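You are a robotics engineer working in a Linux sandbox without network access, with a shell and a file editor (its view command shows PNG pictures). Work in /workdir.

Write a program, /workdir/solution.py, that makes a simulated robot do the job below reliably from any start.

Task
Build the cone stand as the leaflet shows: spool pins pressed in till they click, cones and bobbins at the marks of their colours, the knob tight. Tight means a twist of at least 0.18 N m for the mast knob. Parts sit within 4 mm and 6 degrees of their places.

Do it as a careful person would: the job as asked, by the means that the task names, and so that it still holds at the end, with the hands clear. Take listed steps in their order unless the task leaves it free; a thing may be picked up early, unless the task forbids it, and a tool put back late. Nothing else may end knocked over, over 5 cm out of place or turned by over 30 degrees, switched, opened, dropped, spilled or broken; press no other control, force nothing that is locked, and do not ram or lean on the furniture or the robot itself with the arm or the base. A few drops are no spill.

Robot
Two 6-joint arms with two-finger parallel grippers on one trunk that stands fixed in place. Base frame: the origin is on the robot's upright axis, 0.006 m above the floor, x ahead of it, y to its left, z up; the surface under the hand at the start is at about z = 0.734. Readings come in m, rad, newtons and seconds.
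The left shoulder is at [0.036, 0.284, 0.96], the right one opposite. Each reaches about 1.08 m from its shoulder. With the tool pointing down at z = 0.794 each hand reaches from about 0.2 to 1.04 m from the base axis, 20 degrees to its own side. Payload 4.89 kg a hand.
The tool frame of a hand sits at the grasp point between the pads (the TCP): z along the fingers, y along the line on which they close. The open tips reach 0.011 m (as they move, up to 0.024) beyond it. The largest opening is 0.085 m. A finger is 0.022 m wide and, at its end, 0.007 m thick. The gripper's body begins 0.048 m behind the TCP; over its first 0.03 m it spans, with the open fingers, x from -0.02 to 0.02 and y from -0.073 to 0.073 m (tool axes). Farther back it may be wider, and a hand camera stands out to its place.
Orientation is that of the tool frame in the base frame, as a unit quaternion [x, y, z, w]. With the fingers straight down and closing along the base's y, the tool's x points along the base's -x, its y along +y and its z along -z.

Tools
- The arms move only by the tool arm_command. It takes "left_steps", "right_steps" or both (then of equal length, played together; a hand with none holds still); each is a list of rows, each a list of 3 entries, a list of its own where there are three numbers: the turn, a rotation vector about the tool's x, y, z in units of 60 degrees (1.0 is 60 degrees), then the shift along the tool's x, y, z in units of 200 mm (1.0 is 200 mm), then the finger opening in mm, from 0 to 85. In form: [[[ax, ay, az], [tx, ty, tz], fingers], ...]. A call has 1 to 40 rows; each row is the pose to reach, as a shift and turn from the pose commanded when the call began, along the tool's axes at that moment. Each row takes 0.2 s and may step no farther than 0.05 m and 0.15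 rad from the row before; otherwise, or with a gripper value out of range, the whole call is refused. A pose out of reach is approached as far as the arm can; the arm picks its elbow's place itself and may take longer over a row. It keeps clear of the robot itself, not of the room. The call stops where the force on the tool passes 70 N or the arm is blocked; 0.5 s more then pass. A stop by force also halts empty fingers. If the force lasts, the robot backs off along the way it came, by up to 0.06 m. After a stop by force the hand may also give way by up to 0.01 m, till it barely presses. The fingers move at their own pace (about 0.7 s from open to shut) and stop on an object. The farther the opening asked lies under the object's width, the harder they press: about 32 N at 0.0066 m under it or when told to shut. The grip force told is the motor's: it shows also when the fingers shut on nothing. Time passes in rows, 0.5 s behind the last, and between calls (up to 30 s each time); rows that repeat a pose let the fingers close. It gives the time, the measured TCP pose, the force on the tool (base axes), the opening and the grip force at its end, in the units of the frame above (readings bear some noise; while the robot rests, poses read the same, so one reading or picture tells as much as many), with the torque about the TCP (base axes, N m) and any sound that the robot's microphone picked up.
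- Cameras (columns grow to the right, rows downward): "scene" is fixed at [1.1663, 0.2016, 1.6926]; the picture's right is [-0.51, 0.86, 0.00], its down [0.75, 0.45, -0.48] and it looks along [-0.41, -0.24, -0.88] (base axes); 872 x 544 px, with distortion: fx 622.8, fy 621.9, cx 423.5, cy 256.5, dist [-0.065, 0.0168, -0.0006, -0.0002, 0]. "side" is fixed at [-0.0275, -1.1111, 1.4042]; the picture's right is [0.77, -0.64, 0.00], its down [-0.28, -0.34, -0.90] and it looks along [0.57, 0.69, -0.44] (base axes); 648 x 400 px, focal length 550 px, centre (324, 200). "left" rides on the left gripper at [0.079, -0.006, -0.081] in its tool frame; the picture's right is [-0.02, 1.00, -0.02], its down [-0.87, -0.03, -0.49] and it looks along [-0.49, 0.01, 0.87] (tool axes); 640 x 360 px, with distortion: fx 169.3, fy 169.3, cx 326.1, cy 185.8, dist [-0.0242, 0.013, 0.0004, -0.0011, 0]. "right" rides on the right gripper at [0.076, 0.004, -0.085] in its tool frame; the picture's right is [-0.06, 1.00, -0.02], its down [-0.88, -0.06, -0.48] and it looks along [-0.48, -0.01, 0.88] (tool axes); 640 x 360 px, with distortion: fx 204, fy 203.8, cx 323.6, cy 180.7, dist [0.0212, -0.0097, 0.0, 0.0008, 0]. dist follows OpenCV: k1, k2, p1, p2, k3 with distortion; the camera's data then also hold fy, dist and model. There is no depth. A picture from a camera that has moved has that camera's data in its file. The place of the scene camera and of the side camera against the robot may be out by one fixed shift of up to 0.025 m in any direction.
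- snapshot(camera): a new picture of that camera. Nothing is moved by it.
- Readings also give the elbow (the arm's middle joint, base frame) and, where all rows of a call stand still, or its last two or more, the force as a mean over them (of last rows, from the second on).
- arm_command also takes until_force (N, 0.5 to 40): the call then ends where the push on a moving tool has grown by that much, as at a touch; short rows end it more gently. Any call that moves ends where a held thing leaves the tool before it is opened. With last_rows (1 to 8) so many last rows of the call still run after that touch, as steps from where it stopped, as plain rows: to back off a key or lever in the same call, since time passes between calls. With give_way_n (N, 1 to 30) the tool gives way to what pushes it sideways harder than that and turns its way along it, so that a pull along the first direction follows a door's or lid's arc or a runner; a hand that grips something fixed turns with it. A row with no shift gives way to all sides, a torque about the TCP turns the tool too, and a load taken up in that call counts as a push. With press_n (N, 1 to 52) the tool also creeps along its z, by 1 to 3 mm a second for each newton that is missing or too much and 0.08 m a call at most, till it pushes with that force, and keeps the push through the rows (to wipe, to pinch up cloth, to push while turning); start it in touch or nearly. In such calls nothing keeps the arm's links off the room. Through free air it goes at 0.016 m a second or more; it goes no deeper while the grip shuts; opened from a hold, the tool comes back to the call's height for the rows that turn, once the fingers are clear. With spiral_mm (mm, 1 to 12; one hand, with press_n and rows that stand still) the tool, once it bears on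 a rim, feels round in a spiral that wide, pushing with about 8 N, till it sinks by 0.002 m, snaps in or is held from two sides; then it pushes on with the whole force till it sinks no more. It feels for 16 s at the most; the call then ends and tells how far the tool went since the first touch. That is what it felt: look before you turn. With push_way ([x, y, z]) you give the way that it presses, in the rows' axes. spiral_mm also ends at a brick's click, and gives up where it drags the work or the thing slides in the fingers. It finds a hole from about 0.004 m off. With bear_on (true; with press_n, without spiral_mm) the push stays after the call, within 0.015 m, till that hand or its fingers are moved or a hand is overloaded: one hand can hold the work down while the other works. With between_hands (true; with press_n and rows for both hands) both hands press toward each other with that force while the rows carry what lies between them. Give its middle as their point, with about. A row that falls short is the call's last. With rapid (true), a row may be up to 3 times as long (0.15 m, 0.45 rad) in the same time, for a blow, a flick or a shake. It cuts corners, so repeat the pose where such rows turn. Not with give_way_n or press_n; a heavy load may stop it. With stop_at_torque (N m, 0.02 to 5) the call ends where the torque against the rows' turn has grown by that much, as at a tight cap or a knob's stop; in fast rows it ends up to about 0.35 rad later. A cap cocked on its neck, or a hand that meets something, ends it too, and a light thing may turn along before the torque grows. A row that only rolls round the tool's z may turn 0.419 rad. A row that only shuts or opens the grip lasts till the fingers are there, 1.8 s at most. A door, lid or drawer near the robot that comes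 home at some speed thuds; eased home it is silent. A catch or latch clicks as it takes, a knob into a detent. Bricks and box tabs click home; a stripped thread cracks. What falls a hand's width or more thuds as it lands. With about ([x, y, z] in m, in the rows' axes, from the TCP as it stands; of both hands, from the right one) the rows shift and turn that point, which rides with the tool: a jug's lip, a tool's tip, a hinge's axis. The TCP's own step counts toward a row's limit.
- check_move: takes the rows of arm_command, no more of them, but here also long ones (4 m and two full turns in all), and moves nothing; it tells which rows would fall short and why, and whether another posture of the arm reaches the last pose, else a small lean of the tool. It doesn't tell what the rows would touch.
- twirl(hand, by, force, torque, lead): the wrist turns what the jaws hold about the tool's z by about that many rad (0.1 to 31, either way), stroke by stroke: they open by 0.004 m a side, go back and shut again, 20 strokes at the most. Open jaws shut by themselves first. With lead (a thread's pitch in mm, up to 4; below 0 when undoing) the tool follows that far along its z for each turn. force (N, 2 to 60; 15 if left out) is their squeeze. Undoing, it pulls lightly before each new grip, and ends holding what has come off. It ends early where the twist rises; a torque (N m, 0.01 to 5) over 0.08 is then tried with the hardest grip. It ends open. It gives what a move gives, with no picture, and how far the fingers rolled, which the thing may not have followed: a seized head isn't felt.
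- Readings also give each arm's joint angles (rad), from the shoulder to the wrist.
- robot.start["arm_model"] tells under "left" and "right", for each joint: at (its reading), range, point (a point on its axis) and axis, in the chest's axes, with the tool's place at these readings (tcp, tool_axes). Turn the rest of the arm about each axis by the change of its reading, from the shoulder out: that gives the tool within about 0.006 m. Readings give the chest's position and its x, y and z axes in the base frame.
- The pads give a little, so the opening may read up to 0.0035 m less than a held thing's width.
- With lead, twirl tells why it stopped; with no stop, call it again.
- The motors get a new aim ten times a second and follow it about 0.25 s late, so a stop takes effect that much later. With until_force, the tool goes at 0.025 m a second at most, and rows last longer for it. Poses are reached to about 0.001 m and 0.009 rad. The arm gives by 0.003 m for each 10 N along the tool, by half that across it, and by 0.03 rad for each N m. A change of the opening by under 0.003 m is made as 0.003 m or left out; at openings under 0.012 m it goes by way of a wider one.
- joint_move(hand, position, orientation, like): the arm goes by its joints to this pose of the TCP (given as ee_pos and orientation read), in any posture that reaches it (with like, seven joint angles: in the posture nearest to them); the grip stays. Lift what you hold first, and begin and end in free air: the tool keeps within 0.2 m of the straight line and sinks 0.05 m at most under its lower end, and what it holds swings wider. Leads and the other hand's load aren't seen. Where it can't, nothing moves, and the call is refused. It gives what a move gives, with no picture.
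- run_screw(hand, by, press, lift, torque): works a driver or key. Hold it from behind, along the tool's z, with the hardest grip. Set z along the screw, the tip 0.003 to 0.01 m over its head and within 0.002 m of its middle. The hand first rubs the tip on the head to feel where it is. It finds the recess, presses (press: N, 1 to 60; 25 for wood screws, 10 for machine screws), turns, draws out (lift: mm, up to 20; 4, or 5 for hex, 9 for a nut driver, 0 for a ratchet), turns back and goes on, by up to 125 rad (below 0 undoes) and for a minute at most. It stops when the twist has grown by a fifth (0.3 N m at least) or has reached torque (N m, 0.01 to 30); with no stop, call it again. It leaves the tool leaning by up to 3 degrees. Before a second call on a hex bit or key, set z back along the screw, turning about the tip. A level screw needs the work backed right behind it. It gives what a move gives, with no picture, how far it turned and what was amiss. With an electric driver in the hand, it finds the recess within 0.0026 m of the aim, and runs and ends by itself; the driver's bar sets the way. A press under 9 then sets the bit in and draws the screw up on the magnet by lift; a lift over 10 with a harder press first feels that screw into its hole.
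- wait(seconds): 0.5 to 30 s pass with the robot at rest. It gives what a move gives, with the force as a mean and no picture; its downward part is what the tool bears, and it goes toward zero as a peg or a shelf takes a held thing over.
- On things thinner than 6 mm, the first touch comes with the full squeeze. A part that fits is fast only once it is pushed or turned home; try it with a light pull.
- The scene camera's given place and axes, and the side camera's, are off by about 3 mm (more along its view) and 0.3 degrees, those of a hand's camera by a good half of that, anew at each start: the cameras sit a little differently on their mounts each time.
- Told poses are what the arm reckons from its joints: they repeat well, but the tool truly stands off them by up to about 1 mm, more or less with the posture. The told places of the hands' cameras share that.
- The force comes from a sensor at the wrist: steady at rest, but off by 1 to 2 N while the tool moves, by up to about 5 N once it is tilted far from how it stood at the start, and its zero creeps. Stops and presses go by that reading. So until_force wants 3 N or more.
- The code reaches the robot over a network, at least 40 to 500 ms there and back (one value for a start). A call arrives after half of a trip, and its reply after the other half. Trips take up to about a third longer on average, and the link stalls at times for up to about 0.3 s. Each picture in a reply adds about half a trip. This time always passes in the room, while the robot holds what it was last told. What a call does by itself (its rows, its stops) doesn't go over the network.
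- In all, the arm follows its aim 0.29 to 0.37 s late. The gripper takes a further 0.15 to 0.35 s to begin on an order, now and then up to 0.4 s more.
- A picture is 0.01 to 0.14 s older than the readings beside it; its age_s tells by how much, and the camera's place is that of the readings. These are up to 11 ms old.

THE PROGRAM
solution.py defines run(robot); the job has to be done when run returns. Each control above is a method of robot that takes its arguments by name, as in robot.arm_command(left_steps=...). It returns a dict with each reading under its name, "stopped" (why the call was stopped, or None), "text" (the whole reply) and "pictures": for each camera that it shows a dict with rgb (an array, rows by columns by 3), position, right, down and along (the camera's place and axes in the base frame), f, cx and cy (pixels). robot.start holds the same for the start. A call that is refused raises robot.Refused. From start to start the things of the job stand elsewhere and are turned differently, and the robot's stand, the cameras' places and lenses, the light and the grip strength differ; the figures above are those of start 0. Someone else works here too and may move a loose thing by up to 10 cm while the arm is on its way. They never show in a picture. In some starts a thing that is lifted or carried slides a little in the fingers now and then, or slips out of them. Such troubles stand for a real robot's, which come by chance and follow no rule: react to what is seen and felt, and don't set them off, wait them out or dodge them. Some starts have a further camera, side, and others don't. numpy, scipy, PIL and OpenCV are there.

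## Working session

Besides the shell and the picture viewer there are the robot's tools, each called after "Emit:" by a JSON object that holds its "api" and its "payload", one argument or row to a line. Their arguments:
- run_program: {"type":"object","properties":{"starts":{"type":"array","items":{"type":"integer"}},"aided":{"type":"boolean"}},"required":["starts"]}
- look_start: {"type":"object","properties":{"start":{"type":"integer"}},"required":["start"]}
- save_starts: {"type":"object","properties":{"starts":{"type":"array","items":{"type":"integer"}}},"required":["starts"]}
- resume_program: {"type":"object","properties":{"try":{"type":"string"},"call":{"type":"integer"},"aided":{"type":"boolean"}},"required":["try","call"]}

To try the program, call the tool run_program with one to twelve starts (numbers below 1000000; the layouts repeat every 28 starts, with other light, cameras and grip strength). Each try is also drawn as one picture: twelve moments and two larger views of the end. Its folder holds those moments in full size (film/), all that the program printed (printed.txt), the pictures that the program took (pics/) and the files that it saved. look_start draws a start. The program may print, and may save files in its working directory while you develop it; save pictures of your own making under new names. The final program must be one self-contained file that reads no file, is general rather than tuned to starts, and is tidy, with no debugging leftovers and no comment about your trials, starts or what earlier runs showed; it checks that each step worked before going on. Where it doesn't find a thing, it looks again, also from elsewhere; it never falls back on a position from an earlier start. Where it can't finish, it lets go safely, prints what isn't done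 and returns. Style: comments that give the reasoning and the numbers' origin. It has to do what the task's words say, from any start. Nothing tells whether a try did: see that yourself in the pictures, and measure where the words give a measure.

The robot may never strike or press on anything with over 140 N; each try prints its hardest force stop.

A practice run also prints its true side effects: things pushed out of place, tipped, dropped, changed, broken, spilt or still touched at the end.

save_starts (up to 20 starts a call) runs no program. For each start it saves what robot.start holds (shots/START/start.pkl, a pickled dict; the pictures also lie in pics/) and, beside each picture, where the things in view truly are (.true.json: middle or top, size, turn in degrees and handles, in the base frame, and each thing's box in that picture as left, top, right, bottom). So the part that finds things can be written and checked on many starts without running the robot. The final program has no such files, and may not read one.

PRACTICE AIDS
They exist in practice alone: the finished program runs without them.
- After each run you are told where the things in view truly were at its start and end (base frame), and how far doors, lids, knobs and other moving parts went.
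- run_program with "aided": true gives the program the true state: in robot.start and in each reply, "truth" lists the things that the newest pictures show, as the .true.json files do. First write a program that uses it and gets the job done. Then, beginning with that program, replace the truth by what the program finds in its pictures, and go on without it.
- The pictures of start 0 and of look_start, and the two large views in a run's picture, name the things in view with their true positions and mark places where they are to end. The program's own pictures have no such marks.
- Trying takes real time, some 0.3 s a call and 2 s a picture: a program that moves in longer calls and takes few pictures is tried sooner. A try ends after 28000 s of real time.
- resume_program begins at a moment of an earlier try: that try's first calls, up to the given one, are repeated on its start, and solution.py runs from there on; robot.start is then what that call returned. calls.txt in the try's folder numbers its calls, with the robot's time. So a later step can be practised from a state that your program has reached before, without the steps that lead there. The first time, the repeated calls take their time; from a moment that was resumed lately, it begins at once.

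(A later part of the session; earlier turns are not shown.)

```bash
cd /workdir && cat dev/src/c_vision.py
```

```text
# ---------------------------------------------------------------- pictures

# Hues in degrees, measured against the table's colour, which takes out each camera's cast.
HUES = {"red": 2, "orange": 31, "wood": 29, "yellow": 51, "green": 118, "teal": -172, "blue": -143,
        "purple": -84, "pink": -38}


def packed(image):
    """An image in whole hundredths, which halves the room that some thirty views take."""
    return np.round(100 * image).astype(np.int16)


def sample(image, pixels, how=cv2.INTER_LINEAR):
    """A packed image's values at a two-dimensional array of pixels; 0 outside."""
    return cv2.remap(image, pixels.astype(np.float32), None, how) / np.float32(100)


class View:
    """One picture, with its camera's frame, its arm's side and tool frame, and the hand's solids."""

    def __init__(self, picture, camera, side=None, hand=(), tool=None):
        self.rgb = np.asarray(picture["rgb"], np.uint8)
        self.focal = np.array([picture["f"], picture.get("fy", picture["f"])])
        # The told centre counts from the picture's corner, OpenCV from the first pixel's middle.
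        self.centre = np.array([picture["cx"], picture["cy"]]) - 0.5
        self.lens = np.array(picture.get("dist", np.zeros(5)), float)
        self.size = np.array(self.rgb.shape[1::-1])
        self.camera, self.side, self.hand, self.tool = camera, side, list(hand), tool

    @property
    def eye(self):
        return self.camera[:3, 3]

    def without_hand(self):
        """The same view with nothing taken to be hidden by the fingers."""
        view = copy.copy(self)
        view.hand = []
        return view

    def project(self, points):
        local = (points - self.eye) @ self.camera[:3, :3]
        depth = np.maximum(local[..., 2], 1e-3)
        x, y = local[..., 0] / depth, local[..., 1] / depth
        k1, k2, p1, p2, k3 = self.lens
        # Beyond the picture's corners the lens polynomial would fold points back in.
        r2 = np.minimum(x * x + y * y, self.widest)
        x, y = np.clip(x, -9, 9), np.clip(y, -9, 9)
        swell = 1 + r2 * (k1 + r2 * (k2 + r2 * k3))
        return np.stack([x * swell + 2 * p1 * x * y + p2 * (r2 + 2 * x * x),
                         y * swell + 2 * p2 * x * y + p1 * (r2 + 2 * y * y)], -1) * self.focal + self.centre

    @cached_property
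    def widest(self):
        """The squared slope of a ray up to which the lens model still spreads rays outward."""
        k1, k2, _, _, k3 = self.lens
        r2 = np.linspace(0, 9, 91)
        return r2[np.cumprod(1 + r2 * (3 * k1 + r2 * (5 * k2 + r2 * 7 * k3)) > 0.2).sum() - 1]

    def inside(self, pixels, border=4):
        return ((pixels > border) & (pixels < self.size - 1 - border)).all(-1)

    def sees(self, points, blockers=()):
        seen = self.inside(self.project(points))
        seen[seen] = ~hidden(points[seen], self.eye, [*self.hand, *blockers], 1.0)
        return seen

    @cached_property
    def smooth(self):
        return packed(cv2.GaussianBlur(self.rgb.astype(np.float32), (0, 0), 0.7))

    @cached_property
    def grain(self):
        """Each pixel's edge direction as (cos, sin) of twice its angle, fading to 0 in the noise.

        A faint edge counts as much as a strong one, so light and colour cast do not matter.
        """
        tone = np.sqrt(self.smooth / np.float32(100) + 4)
        dx, dy = cv2.Scharr(tone, -1, 1, 0) / 32, cv2.Scharr(tone, -1, 0, 1) / 32
        power = (dx * dx + dy * dy).sum(-1)
        field = np.dstack([(dx * dx - dy * dy).sum(-1), (2 * dx * dy).sum(-1)])
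        # An edge's blurred flanks are held down against its crest.
        crest = cv2.dilate(power, np.ones((3, 3), np.uint8))
        return packed(field / (0.7 * power + 0.3 * crest + 3 * np.median(power) + 1e-3)[..., None])

    def grain_in_space(self):
        """Per pixel the six terms of the quadratic form that rates a 3-D tangent against its edge."""
        pixels = np.dstack(np.meshgrid(*map(np.arange, self.size)))
        rays = np.dstack([(pixels - self.centre) / self.focal, np.ones(pixels.shape[:2])])
        rays = unit(rays).astype(np.float32)
        angle = np.arctan2(self.grain[..., 1], self.grain[..., 0]) / 2
        across = unit(np.cross(rays, np.dstack([-np.sin(angle), np.cos(angle), 0 * angle])))
        axes = self.camera[:3, :3].T.astype(np.float32)
        form = squares(np.cross(rays, across) @ axes) - squares(across @ axes)
        return form * norm(self.grain / np.float32(100), axis=-1, keepdims=True)

    @cached_property
    def tint(self):
        """Per pixel: how light it is against its surroundings (-1 to 1), and its colour as a 2-D vector."""
        light = np.log(self.smooth / np.float32(100) + 12)
        red, green, blue = np.moveaxis(light - np.median(light[::4, ::4][self.clear_of_hand[::4, ::4] > 0], 0), -1, 0)
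        around = cv2.resize(ndimage.median_filter(light[4::8, 4::8].mean(-1), 9), tuple(self.size))
        return packed(np.dstack([np.tanh(2 * (light.mean(-1) - around)), red - (green + blue) / 2, 0.866 * (green - blue)]))

    @cached_property
    def clear_of_hand(self):
        mask = np.ones(self.rgb.shape[:2], np.uint8)
        for solid in self.hand:
            ahead = solid.corners[(solid.corners - self.eye) @ self.camera[:3, 2] > 10]
            if len(ahead) > 2:
                cv2.fillConvexPoly(mask, cv2.convexHull(self.project(ahead).astype(np.int32)), 0)
        return cv2.erode(mask, np.ones((9, 9), np.uint8))


def painted(tint, colour):
    """How well tints show a colour, 0 to 1.

    Hues scatter by some 10 degrees and greys stay under a length of 0.12. Pink fades to a pale lilac in bright light.
    """
    scatter, faint = (28, 0.14) if colour == "pink" else (17, 0.2)
    chroma = tint[..., 1] + 1j * tint[..., 2]
    miss = wrap(np.angle(chroma) - HUES.get(colour, 0) * DEG)
    return abs(chroma) ** 2 / (abs(chroma) ** 2 + faint ** 2) * np.exp(-0.5 * (miss / (scatter * DEG)) ** 2)


def likeness(shape, pose, colour, views, blockers=()):
    """How well the pictures show the shape's light, dark and coloured spots: 0 by chance, 1 at best.

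    Where no spot is in view, the value neither passes nor fails the shape.
    """
    points = apply(pose, shape.spots[:, :3])
    shown, counts = np.zeros((len(points), 2)), np.zeros(len(points))
    for view in views:
        seen = view.sees(points, blockers)
        if len(shape.lines):
            seen &= ~hidden(shape.spots[:, :3], apply(inv(pose), view.eye), shape.solids, -0.3)
        if seen.any():
            tint = sample(view.tint, view.project(points[None, seen]))[0]
            shown[seen] += np.c_[tint[:, 0], painted(tint, colour)]
            counts += seen
    return (shown * shape.spots[:, 3:]).sum() / (counts @ abs(shape.spots[:, 3:]).sum(1)) if counts.any() else 0.25


def squares(vectors):
    """Six terms whose dot product for two vectors is the square of theirs."""
    x, y, z = np.moveaxis(vectors, -1, 0)
    return np.stack([x * x, y * y, z * z, 2 ** 0.5 * x * y, 2 ** 0.5 * x * z, 2 ** 0.5 * y * z], -1)


class Trace:
    """A shape's visible edge points in one view, and how they move with the unknowns of a fit."""

    def __init__(self, shape, place, values, view, blockers):
        self.view, self.place, self.values = view, place, values
        pose = place(values, view)
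        edges = shape.edges(apply(inv(pose), view.eye))
        self.edges = edges[view.sees(apply(pose, edges[:, :3]), blockers)]
        self.points = apply(pose, self.edges[:, :3])
        self.share = len(self.edges) / max(len(edges), 1)
        self.pixels = view.project(self.points)
        tangents = unit(view.project(self.points + 0.1 * self.edges[:, 3:] @ pose[:3, :3].T) - self.pixels)
        self.normals = tangents[:, ::-1] * (1, -1)

    @cached_property
    def by_shift(self):
        """Pixels per mm of shift, as (point, 2, 3)."""
        return np.stack([self.view.project(self.points + 0.1 * axis) - self.pixels for axis in np.eye(3)], -1) / 0.1

    @cached_property
    def by_value(self):
        """Pixels per unit of each unknown, as (point, 2, unknown)."""
        shifts = [apply(self.place(self.values + 1e-4 * step, self.view), self.edges[:, :3]) - self.points
                  for step in np.eye(len(self.values))]
        return self.by_shift @ np.stack(shifts, -1) / 1e-4

    def agreement(self, trials=None):
        """For each trial set of values and each point: 1 on an edge of the right direction, 0 on none."""
        pixels = self.pixels[None]
        if trials is not None:
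            pixels = pixels + np.tensordot(trials - self.values, self.by_value, (1, 2))
        x, y = self.normals.T
        grain = sample(self.view.grain, pixels)
        return grain[..., 0] * (x * x - y * y) + grain[..., 1] * 2 * x * y

    def misses(self, values, reach):
        """How many pixels along its normal each point lies from the likeliest edge, and that edge's weight."""
        steps = np.arange(-reach - 1, reach + 1.1, 0.5)
        pixels = self.pixels + self.by_value @ (values - self.values)
        profile = sample(self.view.smooth, pixels[:, None] + steps[:, None] * self.normals[:, None], cv2.INTER_CUBIC)
        slope = norm(profile[:, 2:] - profile[:, :-2], axis=2)
        before, here, after, steps = slope[:, :-2], slope[:, 1:-1], slope[:, 2:], steps[2:-2]
        appeal = (here >= before) * (here > after) * np.sqrt(here) * np.exp(-(steps / reach) ** 2)
        best = np.arange(len(pixels)), appeal.argmax(1)
        vertex = (before[best] - after[best]) / np.minimum(before[best] - 2 * here[best] + after[best], -1e-6)
        # Slopes under about 3 grey levels a pixel are mostly grain.
        weight = (appeal[best] > 0) * here[best] ** 2 / (here[best] ** 2 + 9)
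        return steps[best[1]] + np.clip(vertex, -1, 1) / 4, weight


Match = namedtuple("Match", "values score share")


def fit(shape, place, spread, views, blockers=(), roam=1.0, play=0.3, rounds=1):
    """Lays a shape's edges on the pictures' edges.

    place(values, view) is the shape's frame for the unknown values, which are expected within
    spread of 0; roam times that range is combed first. Each view may be off by play mm.
    The match's score runs from 0 (chance) to 1; its share adds up how much of the shape each view shows.
    """
    spread = np.array(spread, float)
    values = np.zeros(len(spread))

    def trace_all():
        traces = [Trace(shape, place, values, view, blockers) for view in views
                  if view.inside(view.project(apply(place(values, view), shape.lines[:, :3]))).any()]
        return [trace for trace in traces if len(trace.edges) >= 8]

    traces = trace_all()
    if traces and roam:
        dice = np.random.default_rng(0)
        best = values[None]
        for width in (1.0, 0.4, 0.15):
            trials = best[dice.integers(len(best), size=250)] + dice.normal(size=(250, len(spread))) * spread * roam * width
            trials = np.vstack([best, trials])
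            merit = np.hstack([trace.agreement(trials) for trace in traces]).mean(1)
            best = trials[np.argsort(0.004 * ((trials / spread) ** 2).sum(1) - merit)[:6]]
        values = best[0]
        traces = trace_all()
    for reaches in [(5, 4, 3)] * (rounds - 1) + [(3, 2.5, 2), (2, 1.5, 1.5)]:
        for reach in reaches:
            system, pull = np.diag(spread ** -2), -values / spread ** 2
            for trace in traces:
                miss, weight = trace.misses(values, reach)
                weight = weight / (1 + (3 * miss / reach) ** 2)
                slopes = np.einsum("ni,nik->nk", trace.normals, np.dstack([trace.by_value, trace.by_shift]))
                full, drive = (slopes.T * weight) @ slopes, (slopes.T * weight) @ miss
                # The view's own shift is solved for and dropped (Schur complement).
                taken = full[:-3, -3:] @ inv(full[-3:, -3:] + np.eye(3) / play ** 2)
                system = system + full[:-3, :-3] - taken @ full[-3:, :-3]
                pull = pull + drive[:-3] - taken @ drive[-3:]
            values = values + np.linalg.solve(system, pull)
        traces = trace_all()
    if not traces:
        return Match(values, 0.0, 0.0)
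    return Match(values, np.hstack([trace.agreement() for trace in traces]).mean(), sum(t.share for t in traces))


def nudged(pose, values):
    """A frame shifted along the base's axes and turned about them: values are x, y, z, yaw, roll, pitch."""
    x, y, z, yaw, roll, pitch = np.r_[values, np.zeros(6 - len(values))]
    result = frame(turn=(roll, pitch, yaw)) @ pose
    result[:3, 3] = pose[:3, 3] + (x, y, z)
    return result


class Sweep:
    """Looks for shapes all over an area of the table, in many views at once.

    The views' edges are cast onto level planes and averaged there, so that only what truly lies at
    a plane's height stays sharp. A shape's edges are then correlated with the planes that they lie in.
    """

    CELL = 2.0
    LAYER = 4.0

    def __init__(self, views, earlier=()):
        """Edges that earlier views show as well are left out."""
        self.sources, self.earlier = [], Sweep(earlier) if earlier else None
        for view in views:
            terms = np.dstack([packed(view.grain_in_space()), view.tint, packed(view.clear_of_hand)])
            self.sources.append((view, [part * view.clear_of_hand[..., None] for part in np.split(terms, (3, 6), 2)]))

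    def plane(self, grid, z, colour, coarse):
        """A level plane's six edge terms, its tone and how well it shows the colour."""
        points = np.dstack([grid, np.full(grid.shape[:2], z)])
        total = 0
        for view, images in self.sources:
            pixels = cv2.resize(view.project(points).astype(np.float32), None, fx=2, fy=2)
            total = total + cv2.merge([cv2.remap(image, pixels, None, cv2.INTER_NEAREST) for image in images])
        total = cv2.resize(total, None, fx=1 / coarse, fy=1 / coarse) / np.float32(100)
        mean = total[..., :9] / (total[..., 9:] + 0.5)
        mean[..., 7] = painted(mean[..., 6:], colour)
        terms = np.moveaxis(mean[..., :8], -1, 0)
        if self.earlier:
            terms[:6] -= self.earlier.plane(grid, z, colour, coarse)[:6]
        return terms

    def candidates(self, area, shape, colour, rest, yaws, count):
        """The likeliest frames in an area (low and high corner) for a shape that lies as the frame rest does."""
        counts = [fft.next_fast_len(int(span / self.CELL / 2) + 1) for span in area[1] - area[0]]
        # Projecting every second cell is enough; the pixels in between are interpolated.
        grid = area[0] + self.CELL * (2 * np.dstack(np.meshgrid(*map(np.arange, counts), indexing="ij")) + 0.5)
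        eye = apply(inv(rest), rest[:3, 3] + (-50, -50, 1000))
        lines = shape.edges(eye)
        spots = shape.spots[~hidden(shape.spots[:, :3], eye, shape.solids if len(lines) else [], -0.3)]
        points = apply(rest, np.vstack([lines[:, :3], spots[:, :3]]))
        turns = np.array([frame(turn=yaw * UP)[:3, :3].T for yaw in yaws])
        terms = np.zeros((len(yaws), len(points), 8))
        terms[:, :len(lines), :6] = squares(lines[:, 3:] @ rest[:3, :3].T @ turns) / max(len(lines), 1)
        terms[:, len(lines):, 6:] = 0.5 * spots[:, 3:] / (abs(spots[:, 3:]).sum() + 1e-9)
        coarse = 1 if len(yaws) <= 12 else 2
        cell, size = self.CELL * coarse, tuple(2 * np.array(counts) // coarse)
        cells = np.round(-(points @ turns)[..., :2] / cell).astype(int) % size
        layers = np.round(points[:, 2] / self.LAYER)
        spectra = [0] * len(yaws)
        for layer in np.unique(layers):
            rows = layers == layer
            plane = self.plane(grid, points[rows, 2].mean(), colour, coarse)
            for term in np.flatnonzero(abs(terms[:, rows]).max((0, 1)) > 1e-4):
                seen = fft.rfft2(plane[term])
                for index in range(len(yaws)):
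                    kernel = np.zeros(size, np.float32)
                    np.add.at(kernel, tuple(cells[index, rows].T), terms[index, rows, term])
                    spectra[index] = spectra[index] + fft.rfft2(kernel) * seen
        merits = np.array([fft.irfft2(spectra.pop(0), size) for _ in yaws])
        best = merits.max(0)
        peaks = np.argwhere(best == ndimage.maximum_filter(best, 5))
        peaks = peaks[np.argsort(-best[tuple(peaks.T)])[:count]]
        first = area[0] + (cell - self.CELL) / 2
        return [frame((*(first + cell * np.array([i, j])), 0), yaws[merits[:, i, j].argmax()] * UP) @ rest
                for i, j in peaks]
```

```bash
cd /workdir && cat dev/src/d_body.py
```

```text
# ---------------------------------------------------------------- the robot's body
# A hand's pose is the row (x, y, z, yaw, lean). The fingers always close along a level line.
# At yaw 0 and lean 0 they point down, with the camera on the robot's side; a lean tips them
# about the closing line towards the yaw's direction.

def tool_axes(poses):
    yaw, lean = poses[..., 3], poses[..., 4, None]
    ahead = np.stack([np.cos(yaw), np.sin(yaw), 0 * yaw], -1)
    return np.stack([-np.cos(lean) * ahead - np.sin(lean) * UP, np.cross(UP, ahead),
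                     np.sin(lean) * ahead - np.cos(lean) * UP], -1)


def tool_frame(pose):
    result = frame(pose[:3])
    result[:3, :3] = tool_axes(pose)
    return result


def tool_pose(frames, pivot=(0, 0, 0)):
    """The nearest poses to tool frames that leave the pivot, a point of the tool, where it is."""
    yaw = np.arctan2(-frames[..., 0, 1], frames[..., 1, 1])
    lean = np.arctan2(frames[..., 0, 2] * np.cos(yaw) + frames[..., 1, 2] * np.sin(yaw), -frames[..., 2, 2])
    poses = np.concatenate([frames[..., :3, 3], np.stack([yaw, lean], -1)], -1)
    poses[..., :3] += (frames[..., :3, :3] - tool_axes(poses)) @ np.array(pivot, float)
    return poses


def shifted(pose, by):
    return pose + np.r_[by, 0, 0]


def raised(pose, by):
    return shifted(pose, by * UP)


def carried(poses, points):
    """Points of the tool in the base frame, as (pose, point, 3)."""
    return points @ np.swapaxes(tool_axes(poses), 1, 2) + poses[:, None, :3]


def tip_length(opening):
    """How far the tips reach beyond the TCP: 11 mm when open, 24 mm when shut, on 57 mm links."""
    return 24.3 - 57.15 + np.sqrt(57.15 ** 2 - (opening / 2 - 5.2) ** 2)


def finger_solids(opening, tip=None):
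    """The two pads, the two linkages and the palm, as outlined in the scene camera's pictures."""
    y, tip, shut = opening / 2, tip or tip_length(opening), 1 - opening / 85

    def prism(half_x, side, outline):
        return Solid([(x, side * across, z) for across, z in outline for x in (-half_x, half_x)])

    pad = [(y, tip), (y + 7.5, tip), (y + 14, tip - 20), (y + 14, tip - 38), (y, tip - 38)]
    links = [(y + 1, tip - 38), (y + 14, tip - 38), (y + 32, tip - 46), (68 - 7 * shut, 27 * shut - 92),
             (30, -90), (6, -78), (y + 1, tip - 46)]
    palm = [oblong(20, 18, -63), oblong(20, 42, -80), circle(38, -95, count=12), circle(38, -142, count=12)]
    return [prism(11, 1, pad), prism(11, -1, pad), prism(19.5, 1, links), prism(19.5, -1, links), Solid(np.vstack(palm))]


def pad_edges(opening):
    """What the hand's camera shows of the pads: 22 x 37.5 mm, 1.2 mm of dark rubber on a light plate."""
    pads, tip = Shape(spacing=1), tip_length(opening)
    for side in (-1, 1):
        face, seam, back = side * (opening / 2 + np.array([0, 1.25, 6.45]))
        pads.line((-11, face, tip - 30), (-11, face, tip - 6)).line((-6, face, tip), (6, face, tip))
        pads.line((11, seam, tip - 36), (11, seam, tip - 6)).line((11, back, tip - 36), (11, back, tip - 14))
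        pads.line((11, seam, tip - 37.5), (11, back, tip - 37.5))
    return pads


def skin(solids, spacing):
    """Points all over the solids' surfaces, about that far apart."""
    result = []
    for solid in solids:
        points = []
        for triangle in solid.corners[ConvexHull(solid.corners).simplices]:
            count = int(2 * norm(np.ptp(triangle, axis=0)) / spacing) + 1
            i, j = np.triu_indices(count + 1)
            points.append(np.c_[i, j - i, count - j] @ triangle / count)
        points = np.vstack(points)
        result += [points[np.unique(np.round(points / spacing), axis=0, return_index=True)[1]], solid.corners]
    return np.vstack(result)


class Limb:
    """An arm's measures, from the start's arm model: what it reaches and what room it takes."""

    # The links' housings lie within this distance of the lines between the joints.
    GIRTH = 52

    def __init__(self, start, side):
        model = start["arm_model"][side]
        joints, axes = 1000 * np.array(model["point"]), np.array(model["axis"])
        self.side = side
        self.shoulder = 1000 * np.array(start["chest position"]) + joints[0]
        self.upper = norm(np.cross(joints[3] - joints[1], axes[1]))
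        self.fore = norm(joints[4] - joints[3])
        self.offset = (joints[5] - joints[0]) @ axes[1]
        self.wrist = abs((joints[6] - joints[5]) @ axes[5])
        self.tool = abs((1000 * np.array(model["tcp"]) - joints[5]) @ axes[6])
        self.roll_limit = model["range"][6][1]
        self.mount = inv(told_tool(start, side)) @ told_camera(start["pictures"][side])
        housing = apply(self.mount, np.vstack([oblong(15, 15, 0), oblong(15, 15, -26)]))
        bracket = np.vstack([housing[4:], oblong(5, 15, -115, (35, 0)), oblong(5, 15, -142, (35, 0))])
        plug = np.vstack([oblong(14, 20, z, (-44, 0)) for z in (-130, -85)])
        self.fittings = skin([Solid(housing), Solid(bracket), Solid(plug)], 9)

    @lru_cache(maxsize=None)
    def hand_points(self, opening, shut_to):
        """Points on the pads, as long as they get while shutting, and points on the rest of the hand."""
        solids = finger_solids(opening, tip_length(shut_to))
        return skin(solids[:2], 5), np.vstack([skin(solids[2:], 9), self.fittings])

    def posture(self, poses):
        """For each pose: the reach to spare in mm, the last joint's angle, and the joints from the hand up."""
        axes = tool_axes(poses)
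        hand = poses[:, :3] - self.tool * axes[..., 2]
        out = hand - self.shoulder
        swing = np.arctan2(out[:, 1], out[:, 0]) - np.arcsin(np.clip(self.offset / norm(out[:, :2], axis=1), -1, 1))
        across = np.c_[-np.sin(swing), np.cos(swing), 0 * swing]
        ahead = unit(np.cross(axes[..., 2], across))
        wrist = hand - self.wrist * ahead
        span = wrist - self.offset * across - self.shoulder
        length = norm(span, axis=1, keepdims=True)
        along = (length ** 2 + self.upper ** 2 - self.fore ** 2) / (2 * length)
        rise = np.sqrt(np.maximum(self.upper ** 2 - along ** 2, 0))
        elbow = self.shoulder + (along * span + rise * np.cross(span, across)) / length
        roll = np.arctan2((ahead * axes[..., 1]).sum(1), -(ahead * axes[..., 0]).sum(1))
        joints = [hand + 90 * axes[..., 2], hand, wrist, self.shoulder + span, elbow]
        return self.upper + self.fore - length[:, 0], roll, joints

    def reaches(self, poses, spare=10):
        """Also rules out fingers that point along the elbow's axis, where the wrist locks, or back at the forearm."""
        left, roll, (fingers, hand, wrist, cuff, _) = self.posture(poses)
        sideways = (unit(fingers - hand) * unit(wrist - cuff)).sum(1)
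        return (left > spare) & (abs(roll) < self.roll_limit - 0.06) & (abs(sideways) < 0.88) & (unit(wrist - hand)[:, 2] < 0.8)

    def bones(self, poses):
        """Points along the wrist's and the forearm's middle lines, which run on 20 mm past each joint."""
        joints = self.posture(poses)[2]
        return np.concatenate([np.linspace(start - 20 * unit(end - start), end + 20 * unit(end - start), count, axis=1)
                               for start, end, count in zip(joints, joints[1:], (5, 5, 6, 12))], 1)

    def unwound(self, poses):
        """The same poses with the yaw on the turn that the last joint can take."""
        out = poses[..., :3] - self.tool * tool_axes(poses)[..., 2] - self.shoulder
        swing = np.arctan2(out[..., 1], out[..., 0]) - self.offset / norm(out[..., :2], axis=-1)
        poses = poses.copy()
        poses[..., 3] = swing + wrap(poses[..., 3] - swing)
        return poses

    def drawn_in(self, poses):
        """The same poses, pulled towards the shoulder where they are out of reach."""
        poses = poses.copy()
        for _ in range(4):
            short = np.maximum(7 - self.posture(poses)[0], 0)
            poses[:, :2] += short[:, None] * unit(self.shoulder[:2] - poses[:, :2])
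        return poses


def told_tool(reply, side):
    return frame(1000 * np.array(reply[side + "_ee_pos"]), Rotation.from_quat(reply[side + "_orientation"]).as_rotvec())


def told_camera(picture):
    axes = np.array([picture["right"], picture["down"], picture["along"]]).T
    return frame(1000 * np.array(picture["position"]), Rotation.from_matrix(axes).as_rotvec())


def straight(start, end, stride=40.0):
    """Poses from start (left out) to end, within a row's limits of 50 mm and 0.15 rad."""
    count = int(max(norm(end[:3] - start[:3]) / stride, norm(end[3:] - start[3:]) / 0.13)) + 1
    return np.linspace(start, end, count + 1)[1:]


class Arm(Limb):
    """Moves one arm and takes its camera's pictures."""

    def __init__(self, robot, side):
        super().__init__(robot.start, side)
        self.robot, self.reading = robot, robot.start
        self.opening = 85
        self.held = self.grip = None
        self.clicked = False
        # Where the pads and the camera truly are against their told frames; see Scene.calibrate.
        self.pad_error, self.camera_error = np.eye(4), np.eye(4)
        # At rest the hand is in front of its own shoulder, short of the table and of the other arm's way.
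        self.rest = np.r_[self.shoulder + (360, 0, 80), 0, 0]

    @property
    def frame(self):
        return told_tool(self.reading, self.side) @ self.pad_error

    @property
    def pose(self):
        return self.unwound(tool_pose(self.frame))

    @property
    def width(self):
        return 1000 * self.reading[self.side + "_gripper_width"]

    def torque_about(self, point):
        """The torque on the hand about the upright through a point, in N m."""
        lever = (self.frame[:3, 3] - point) / 1000
        return self.reading[self.side + "_torque"][2] + np.cross(lever, self.reading[self.side + "_force"])[2]

    def steps_to(self, poses):
        """Poses as seen from the measured one, so that errors don't add up from call to call."""
        return [inv(self.frame) @ tool_frame(pose) for pose in poses]

    def command(self, steps, **options):
        """Plays frames given in the tool's present one. True if the call ended early."""
        steps = [self.pad_error @ step @ inv(self.pad_error) for step in steps]
        rows = [[(Rotation.from_matrix(step[:3, :3]).as_rotvec() / (60 * DEG)).tolist(),
                 (step[:3, 3] / 200).tolist(), float(self.opening)] for step in steps]
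        try:
            self.reading = self.robot.arm_command(**{self.side + "_steps": rows}, **options)
        except self.robot.Refused as refusal:
            raise Setback(f"a move was refused: {refusal}") from refusal
        stopped = self.reading["stopped"] or ""
        self.clicked |= "snap" in str(self.reading.get("heard"))
        if self.held and ("left the tool" in stopped or self.width < 3):
            part, self.held = self.held, None
            part.attach(None)
            part.lost = True
            raise Setback(f"the {part} slipped out of the fingers")
        if stopped and not options:
            raise Bump(f"the {self.side} arm was stopped: {stopped}")
        return bool(stopped)

    def move(self, poses, **options):
        """Goes through any number of poses. True if it ended early."""
        # 22 rows keep a call's whole turn under half a revolution.
        for first in range(0, len(poses), 22):
            if self.command(self.steps_to(poses[first:first + 22]), **options):
                return True
        # Near full reach a quick call may end up to 10 mm short.
        short = norm(self.pose[:3] - poses[-1][:3]) > 2.5
        return short and self.command(self.steps_to([*straight(self.pose, poses[-1], 10), poses[-1]]), **options)

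    def go(self, pose):
        self.move([*straight(self.pose, pose, 25), pose])

    def lift(self, by):
        self.go(self.drawn_in(raised(self.pose, by)[None])[0])

    def feel(self, stops, goal, force, pace):
        """Pauses at each of the stops, then nears a goal by pace mm a row. True if it met that much force.

        Plain calls land some 0.4 mm off at random; calls that watch the force don't, so they also serve for fine aim.
        """
        poses = [self.pose]
        for stop in stops:
            poses += [*straight(poses[-1], stop, 20), stop]
        return self.command(self.steps_to([*poses[1:], *straight(poses[-1], goal, pace)]), until_force=force)

    def press(self, height, force):
        """Pushes straight down to a height, with up to that force. The arm gives by some 0.7 mm a newton."""
        self.feel([], raised(self.pose, height - self.pose[2] - 0.7 * force), force, 1.5)

    def fingers(self, opening):
        if opening != self.opening:
            self.opening = opening
            self.command([np.eye(4)] * 2)

    def look(self, wide=False):
        """A picture; for a wide one empty fingers open out of the way."""
        if wide and not self.held:
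            self.fingers(85)
        picture = self.robot.snapshot(camera=self.side)["pictures"][self.side]
        hand = [solid.moved(self.frame) for solid in finger_solids(self.width)]
        return View(picture, told_camera(picture) @ self.camera_error, self.side, hand, self.frame)
```

```bash
cd /workdir && cat dev/src/e_scene.py
```

```text
# ---------------------------------------------------------------- what is where

# What there is to find besides the foot; large and plain things first, as they hide and resemble the small ones.
TALL_THINGS = [("leaflet", None), ("rack", "wood"), ("mast", None), *[("pin", None)] * 4,
               *[("cone", colour) for colour in ("red", "yellow", "green", "blue")], ("carton", "teal")]
LOW_THINGS = [("bar", None), ("cradle", "wood"), *[("holder", None)] * 4, ("knob", "orange"),
              ("bobbin", "purple"), ("bobbin", "pink")]
# The parts in the leaflet's order. For each: how far above home it first meets what it goes onto or into; how
# near it has to get to count as threaded in; and how far aside it may be and still slip in, by play and chamfers.
ENTRIES = {"bobbin": (21, 11, 1.0), "pin": (16, 13, 2.0), "holder": (59, 25, 2.0), "cone": (55, 12, 3.0),
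           "mast": (30, 14, 1.0), "bar": (25, 5, 0.9), "knob": (13, 9.5, 1.0)}
# How far short of home a pin rests on its catch and the knob on the start of its thread.
PROUD = {"pin": 5, "knob": 6}
POSTS = ("pin", "mast")
# The turn after which a thing looks the same again; things not listed are round.
PERIODS = {"foot": 360, "rack": 360, "leaflet": 360, "bar": 180, "cradle": 180, "mast": 180}
# How things may stand, as (lift in mm, pitch and spin in degrees): the bar on its cradle, the mast on the rack's plate.
STANDING = {"bar": [(0, 0, 0), (0, 3, 0), (14, 0, 0), (0, 6, 0)], "mast": [(4, 0, spin) for spin in range(0, 180, 30)]}
# How parts come to lie after a fall, as (pitch, spin): cone and holder rest on their two widest rims.
FALLEN = {"bobbin": [(90, 0)], "knob": [(90, 0)], "pin": [(90, 0)], "mast": [(90, 90), (90, 0)],
          "holder": [(112, 0), (180, 0)], "cone": [(95.5, 0), (180, 0)]}
# All of the table that the arms can get at, and a strip behind it for what they might bump into.
WORK_AREA = np.array([(450.0, -800.0), (1200.0, 760.0)])
BACKDROP = np.array([(0.0, 0.0), (180.0, 0.0)])
# A sighting's merit is mostly over 0.55 where a thing truly is. A search through clutter gets up to
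# about 0.35, and a look at the place that a thing has left stays under 0.2.
FOUND, GONE = 0.46, 0.28

Sighting = namedtuple("Sighting", "merit share frame")


class Thing:
    """A thing and where it is believed to be: on the table, or relative to a parent thing or arm."""

    def __init__(self, kind, colour, shape):
        self.kind, self.colour, self.shape = kind, colour, shape
        self.parent, self.local = None, None
        self.lost, self.alarms = True, 0
        # Held or just dropped: its frame then marks no obstacle.
        self.airborne = False

    def __str__(self):
        return f"{self.colour} {self.kind}" if self.kind in ("cone", "bobbin") else self.kind

    @property
    def frame(self):
        return self.parent.frame @ self.local if self.parent else self.local

    @frame.setter
    def frame(self, pose):
        self.local = inv(self.parent.frame) @ pose if self.parent else pose

    def attach(self, parent, pose=None):
        """Puts the thing at a pose; without one it is let go where it is, and falls."""
        self.airborne = pose is None or isinstance(parent, Arm)
        pose = self.frame if pose is None else pose
        self.parent = parent
        self.frame = pose

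    @property
    def middle(self):
        return apply(self.frame, self.shape.height / 2 * UP)

    @property
    def solids(self):
        return [solid.moved(self.frame) for solid in self.shape.solids]

    def room(self, table):
        """The solids to keep clear of. A lost part may stand anywhere near its last place, even on a boss."""
        solids = [] if self.airborne else self.solids
        if self.kind in ENTRIES and (self.lost or isinstance(self.parent, Thing) and self.parent.lost):
            levels = table, table + BOSS_TOP + self.shape.height
            solids.append(Solid(np.vstack([circle(110, z, self.middle[:2]) for z in levels])))
        return solids


def upright(pose):
    return tilt(pose) < 30 * DEG


def resting(shape, z, pitch, spin):
    """The frame of a shape that rests at a height with its middle over the origin."""
    pose = frame(turn=(0, pitch * DEG, 0)) @ frame(-shape.height / 2 * UP, spin * DEG * UP)
    return frame((z - apply(pose, shape.corners)[:, 2].min()) * UP) @ pose


def extent(shape, pose):
    """How far a shape reaches out from its middle, seen from above."""
    return norm((apply(pose, shape.corners) - apply(pose, shape.height / 2 * UP))[:, :2], axis=1).max()


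def freedom(thing, pose, span, propped=False):
    """How far a thing that is believed to be within span mm may be off in x, y, z, yaw, roll and pitch."""
    turn = span / max(extent(thing.shape, pose), 20)
    # The bar may lie on its cradle with one end or both, and a fallen part on anything.
    lift, slope = (span, turn) if propped or thing.kind == "bar" else (0.1, 1e-4)
    return span, span, lift, turn if thing.kind in PERIODS or not upright(pose) else 1e-4, slope, slope


class Seat:
    """Where a part belongs: a frame on a base thing, or without a base a spot on the table."""

    def __init__(self, kind, base, local, scale=1.0, colour=None):
        self.kind, self.colour, self.base, self.local = kind, colour, base, local
        self.depth, self.threaded = scale * np.array(ENTRIES[kind][:2]) if base else (0, 12)
        self.proud = PROUD.get(kind, 0) if base else 0
        self.part = None

    def frame(self, rise=0.0):
        """The part's frame when it is that far short of home."""
        return frame(rise * UP) @ (self.base.frame @ self.local if self.base else self.local)

    def fill(self, part):
        part.attach(self.base, self.frame(self.proud))
        self.part = part

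    def clinch(self):
        """Notes that the part has been driven all the way home."""
        self.proud = 0
        self.fill(self.part)

    def lose(self, reason):
        """Notes that the part is not in the seat after all, and gives the setback to raise."""
        part, self.part = self.part, None
        part.attach(None, part.frame)
        part.lost = True
        return Setback(f"the {part} {reason}")

    def takes(self, thing):
        return thing.kind == self.kind and self.colour in (None, thing.colour)

    def holds(self, pose):
        """Whether a part at this frame is in the seat, well inside the task's 4 mm and 6 degrees."""
        off = inv(self.frame()) @ pose
        askew = abs(wrap(heading(off), np.pi)) if self.kind in PERIODS else 0
        return norm(off[:2, 3]) < 3 and -3 < off[2, 3] < 3 + self.proud and max(tilt(off), askew) < 5 * DEG


class Scene:
    """The things on the table, kept up to date from the pictures."""

    def __init__(self):
        self.table = self.scale = self.foot = None
        self.things, self.seats, self.first_views = [], [], []
        # The hand's poses at which a grasp has failed, so that the next try differs.
        self.failures = np.zeros((0, 5))
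        # The height up to which a hand has met something unseen on its way.
        self.unsafe = 0.0
        # How many mm the views may disagree by, until the cameras are calibrated.
        self.play = 1.5

    def all(self, kind):
        return [thing for thing in self.things if thing.kind == kind]

    def known(self, but=()):
        return [thing for thing in self.things if not thing.lost and thing not in but]

    def loose(self):
        return [thing for thing in self.known([seat.part for seat in self.seats]) if thing.kind in ENTRIES]

    def blockers(self, thing):
        return [solid for other in self.known([thing]) if other.kind != "carton" for solid in other.solids]

    def miss(self, part, pose):
        """Notes that a hand could not take a part at a pose. For one in the rack, first the rack is looked for."""
        part.lost = self.doubt(part.shape, part.frame) > 0
        (part.parent or part).lost = True
        self.failures = np.vstack([self.failures, pose])

    def doubt(self, shape, pose):
        """What a sighting loses in merit for the grasps that have failed at its place."""
        gaps = norm(self.failures[:, None, :2] - apply(pose, shape.surface)[:, :2], axis=2).min(1)
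        return 0.1 * (gaps < 8).sum()

    def sight(self, thing, views, span, pose=None, shape=None):
        """Fits a thing to the views within span (mm, or all six freedoms) of a pose, by default its own."""
        pose, shape = thing.frame if pose is None else pose, shape or thing.shape
        blockers = self.blockers(thing)
        if not len(shape.lines):
            return Sighting(likeness(shape, pose, thing.colour, views, blockers), len(views), pose)
        spread = freedom(thing, pose, span) if np.isscalar(span) else span
        match = fit(shape, lambda values, _: nudged(pose, values), spread, views, blockers,
                    play=self.play if len(views) > 1 else 0.05)
        refined = nudged(pose, match.values)
        alike = likeness(shape, refined, thing.colour, views, blockers)
        # The spots add a little to the edges' score. Without any likeness, as under a glare,
        # clear edges keep a thing from being missed, but are never enough to find it.
        merit = (match.score + 0.4 * min(alike, 0.5)) * np.clip(alike / 0.12, 0, 1)
        return Sighting(max(merit, min(match.score - 0.2, FOUND)), match.share, refined)

    def find_foot(self, views):
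        """Finds the foot, and from it the table's height and the kit's scale."""
        sweep, nominal, found = Sweep(views), foot_shape(1), []
        # The task gives the table at 734 mm, give or take 10, and sizes that differ by some percent.
        for scale, z in itertools.product((0.96, 1.04), (732, 744)):
            for pose in sweep.candidates(WORK_AREA, foot_shape(scale), None, frame(z * UP), np.arange(90) * 4 * DEG, 3):
                match = fit(nominal, lambda values, _: nudged(pose, values[:4]) @ zoom(scale + values[4]),
                            (3, 3, 5, 0.03, 0.025), views, play=self.play)
                found.append((match.score * min(match.share / 2, 1), nudged(pose, match.values[:4]), scale + match.values[4]))
        score, pose, self.scale = max(found, key=lambda entry: entry[0])
        if score < GONE:
            raise Setback("the foot is not to be seen")
        self.table = pose[2, 3]
        self.foot = Thing("foot", None, shapes_of("foot", self.scale)[0])
        self.foot.frame, self.foot.lost = pose, False
        self.things = [self.foot]

    def take_stock(self, inventory, views):
        self.things += [Thing(kind, colour, shapes_of(kind, self.scale)[0]) for kind, colour in inventory]
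        self.first_views = views
        self.find_lost(views, everywhere=True)

    def find_lost(self, views, everywhere):
        """Gives each lost thing the best place in these views that no known thing takes up."""
        sweep, cache = Sweep(views), {}
        # Parts on another face are only looked for if no upright one is left.
        for ways, thing in itertools.product(([self.standing_guesses], [self.standing_guesses, self.fallen_guesses]), self.things):
            if not thing.lost:
                continue
            area, guesses = self.area_for(thing, everywhere), []
            for way in ways:
                sort = way, thing.kind, thing.colour, thing.local is None or thing
                if sort not in cache:
                    cache[sort] = list(way(thing, views, sweep, area))
                guesses += [(merit - self.doubt(shape, pose), shape, pose, parent) for merit, shape, pose, parent in cache[sort]]
            for merit, shape, pose, parent in sorted(guesses, key=lambda guess: -guess[0]):
                # A doubtful place will do in the last resort. One that another thing has taken is hidden by it.
                if (merit > FOUND or everywhere and len(ways) > 1) and self.sight(thing, views, 0.1, pose, shape).share > 0.6:
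                    unmoved = thing.local is not None and norm((pose - thing.frame)[:3, 3]) < 3
                    thing.shape, thing.lost, thing.alarms = shape, False, (thing.alarms + 1) * unmoved
                    thing.attach(parent, pose)
                    break

    def area_for(self, thing, everywhere):
        rack, = self.all("rack")
        if thing.local is None and thing.kind == "mast" and not rack.lost:
            return apply(rack.frame, self.scale * np.array(RACK_MAST))[:2] + np.array([[-70.0], [70.0]])
        if thing.local is None or everywhere:
            return WORK_AREA + BACKDROP * (thing.kind in ("leaflet", "carton"))
        # A co-worker moves things by up to 100 mm.
        return thing.middle[:2] + (130 + max(thing.shape.radius, thing.shape.height)) * np.array([[-1], [1]])

    def sightings(self, thing, views, sweep, area, shape, rest, period, count):
        """The good sightings of a shape that rests in a given way. A step of yaw moves its far end by 7 mm."""
        yaws = np.arange(-period / 2 * DEG, period / 2 * DEG, min(7 / extent(shape, rest), 0.3))
        blockers = self.blockers(thing)
        for pose in sweep.candidates(area, shape, thing.colour, rest, yaws, count):
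            overlap = buried(apply(pose, shape.surface[::7]), blockers, 2).mean()
            if (overlap < 0.1 or thing.kind == "carton") and likeness(shape, pose, thing.colour, views, blockers) > 0.06:
                seen = self.sight(thing, views, 3, pose, shape)
                if not upright(rest) and seen.merit > GONE:
                    propped = self.sight(thing, views, freedom(thing, pose, 4, propped=True), seen.frame)
                    seen = propped if propped.merit > seen.merit + 0.08 else seen
                if seen.merit > FOUND and seen.share > 1:
                    yield seen._replace(merit=seen.merit + 0.03 * min(seen.share, 4))

    def standing_guesses(self, thing, views, sweep, area):
        """Where the views show such a thing upright, as (merit, shape, frame, parent)."""
        rack, = self.all("rack")
        if thing.kind == "pin" and not rack.lost:
            # Bright steel hardly shows against the rack, so a pin is taken to be in its hole till the fingers miss it.
            for slot in RACK_PINS:
                pose = rack.frame @ frame(self.scale * np.array(slot))
                if thing.local is None or norm((pose - thing.frame)[:2, 3]) < 8:
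                    yield max(self.sight(thing, views, 0.7, pose).merit + 0.1, FOUND + 0.05), thing.shape, pose, rack
        if thing.kind == "mast" and not rack.lost:
            # The mast's edges are faint too. Mostly it stands in the rack's socket, else beside it.
            pose = rack.frame @ frame(self.scale * np.array(RACK_MAST))
            seen = self.sight(thing, views, 0.7, pose)
            if seen.merit > GONE:
                yield seen.merit + 0.2, thing.shape, pose, rack
        if thing.local is not None and not thing.airborne:
            # It may have stayed where it was.
            seen = self.sight(thing, views, freedom(thing, thing.frame, 3, propped=thing.kind in ENTRIES))
            if seen.merit > FOUND and seen.share > 0.6:
                yield seen.merit, thing.shape, seen.frame, None
        # A pin does not stand on its chamfered end.
        if thing.kind != "pin":
            for shape, (lift, *angles) in itertools.product(shapes_of(thing.kind, self.scale), STANDING.get(thing.kind, [(0, 0, 0)])):
                # The leaflet faces the robot.
                period = 360 if angles[0] else {**PERIODS, "leaflet": 90, "mast": 1}.get(thing.kind, 1)
                for seen in self.sightings(thing, views, sweep, area, shape, resting(shape, self.table + lift, *angles), period, 12):
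                    yield seen.merit, shape, seen.frame, None

    def fallen_guesses(self, thing, views, sweep, area):
        """The same for a part that has fallen into a seat, or onto another face on the table or the foot's plate."""
        rests, plate = FALLEN.get(thing.kind, []), PLATE_TOP * self.scale
        poses = [seat.frame(seat.proud) for seat in self.seats if seat.kind == thing.kind and not seat.part]
        found = [self.sight(thing, views, freedom(thing, pose, 2, propped=True), pose) for pose in poses
                 if norm(pose[:2, 3] - thing.middle[:2]) < 15]
        for lift, angles in [*itertools.product((0, plate / 2, plate), rests)] + [(plate, (0, 0))] * bool(rests):
            rest = resting(thing.shape, self.table + lift, *angles)
            found += self.sightings(thing, views, sweep, area, thing.shape, rest, 360 if angles[0] % 180 else 1, 6)
        for seen in found:
            # Edges that the first pictures showed there already are part of something else.
            before = self.sight(thing, self.first_views, 1, seen.frame).merit if thing.local is not None else 0
            if seen.merit > max(FOUND, before + 0.2):
                yield seen.merit, thing.shape, seen.frame, None

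    def calibrate(self, arms, views):
        """Finds how each camera truly sits, from the foot seen all round and from the pads in the pictures.

        The told places are off by some 2 mm, more than the fits of the kit allow.
        """
        def place(values, view):
            own = values[5:].reshape(2, 9)[[arm.side for arm in arms].index(view.side)]
            error = view.camera @ inv(frame(own[:3], own[3:6])) @ inv(view.camera)
            return error @ frame(own[6:]) @ nudged(self.foot.frame, values[:4]) @ zoom(self.scale + values[4])

        # The foot's pose and scale; then for each arm the camera's shift and turn and the arm's own error.
        spread = (3, 3, 3, 0.01, 0.01) + (1.7, 1.7, 2.2, 0.003, 0.003, 0.003, 0.4, 0.4, 0.4) * 2
        nominal, blockers = foot_shape(1), self.blockers(self.foot)
        values = fit(nominal, place, spread, views, blockers, roam=0.4, rounds=4).values
        traces = [Trace(nominal, place, values, view, blockers) for view in views]
        if any(trace.share > 0.5 and trace.agreement().mean() < 0.2 for trace in traces):
            raise Setback("the pictures disagree about the foot's place")
        self.foot.frame = nudged(self.foot.frame, values[:4])
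        for arm, own in zip(arms, values[5:].reshape(2, 9)):
            arm.camera_error = arm.camera_error @ frame(own[:3], own[3:6])
            its_views = [view for view in views if view.side == arm.side]
            for view in its_views:
                view.camera = view.camera @ frame(own[:3], own[3:6])
            pads = fit(pad_edges(arm.width), lambda shift, view: view.tool @ frame(shift), (1.5, 1.5, 1.5),
                       [view.without_hand() for view in its_views], play=0.1)
            arm.pad_error = arm.pad_error @ frame(pads.values)
        scale, self.scale, self.table, self.play = self.scale, self.scale + values[4], self.table + values[2], 0.4
        for thing in self.things:
            thing.shape = shapes_of(thing.kind, self.scale)[shapes_of(thing.kind, scale).index(thing.shape)]
        for thing in self.known([self.foot]):
            if thing.parent:
                thing.local[:3, 3] *= self.scale / scale
            else:
                thing.frame = self.sight(thing, views, 2, frame(values[2] * UP) @ thing.frame).frame

    def refresh(self, view):
        """Marks as lost what should be in plain view in a picture and isn't, or fits far better a little aside.

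        After two false alarms a thing is taken to be merely hard to see.
        """
        for thing in self.known():
            if thing.parent or thing.kind == "carton" or thing.alarms >= 2 or norm(thing.middle - view.eye) > 420:
                continue
            seen = self.sight(thing, [view], 0.7)
            if seen.share > (0.25 if thing is self.foot else 0.6) and seen.merit < FOUND + 0.1:
                thing.lost = seen.merit < GONE or self.sight(thing, [view], 4).merit > seen.merit + 0.2

    def colours_of_marks(self, views, places, radius, colours):
        """Which of the colours each of the foot's marks bears."""
        shapes = [Shape(self.scale).mark(circle(radius, PLATE_TOP, at), paint=1) for at in places]
        table = [[likeness(shape, self.foot.frame, colour, views, self.blockers(self.foot)) for colour in colours]
                 for shape in shapes]
        return [colours[index] for index in linear_sum_assignment(np.array(table), maximize=True)[1]]
```

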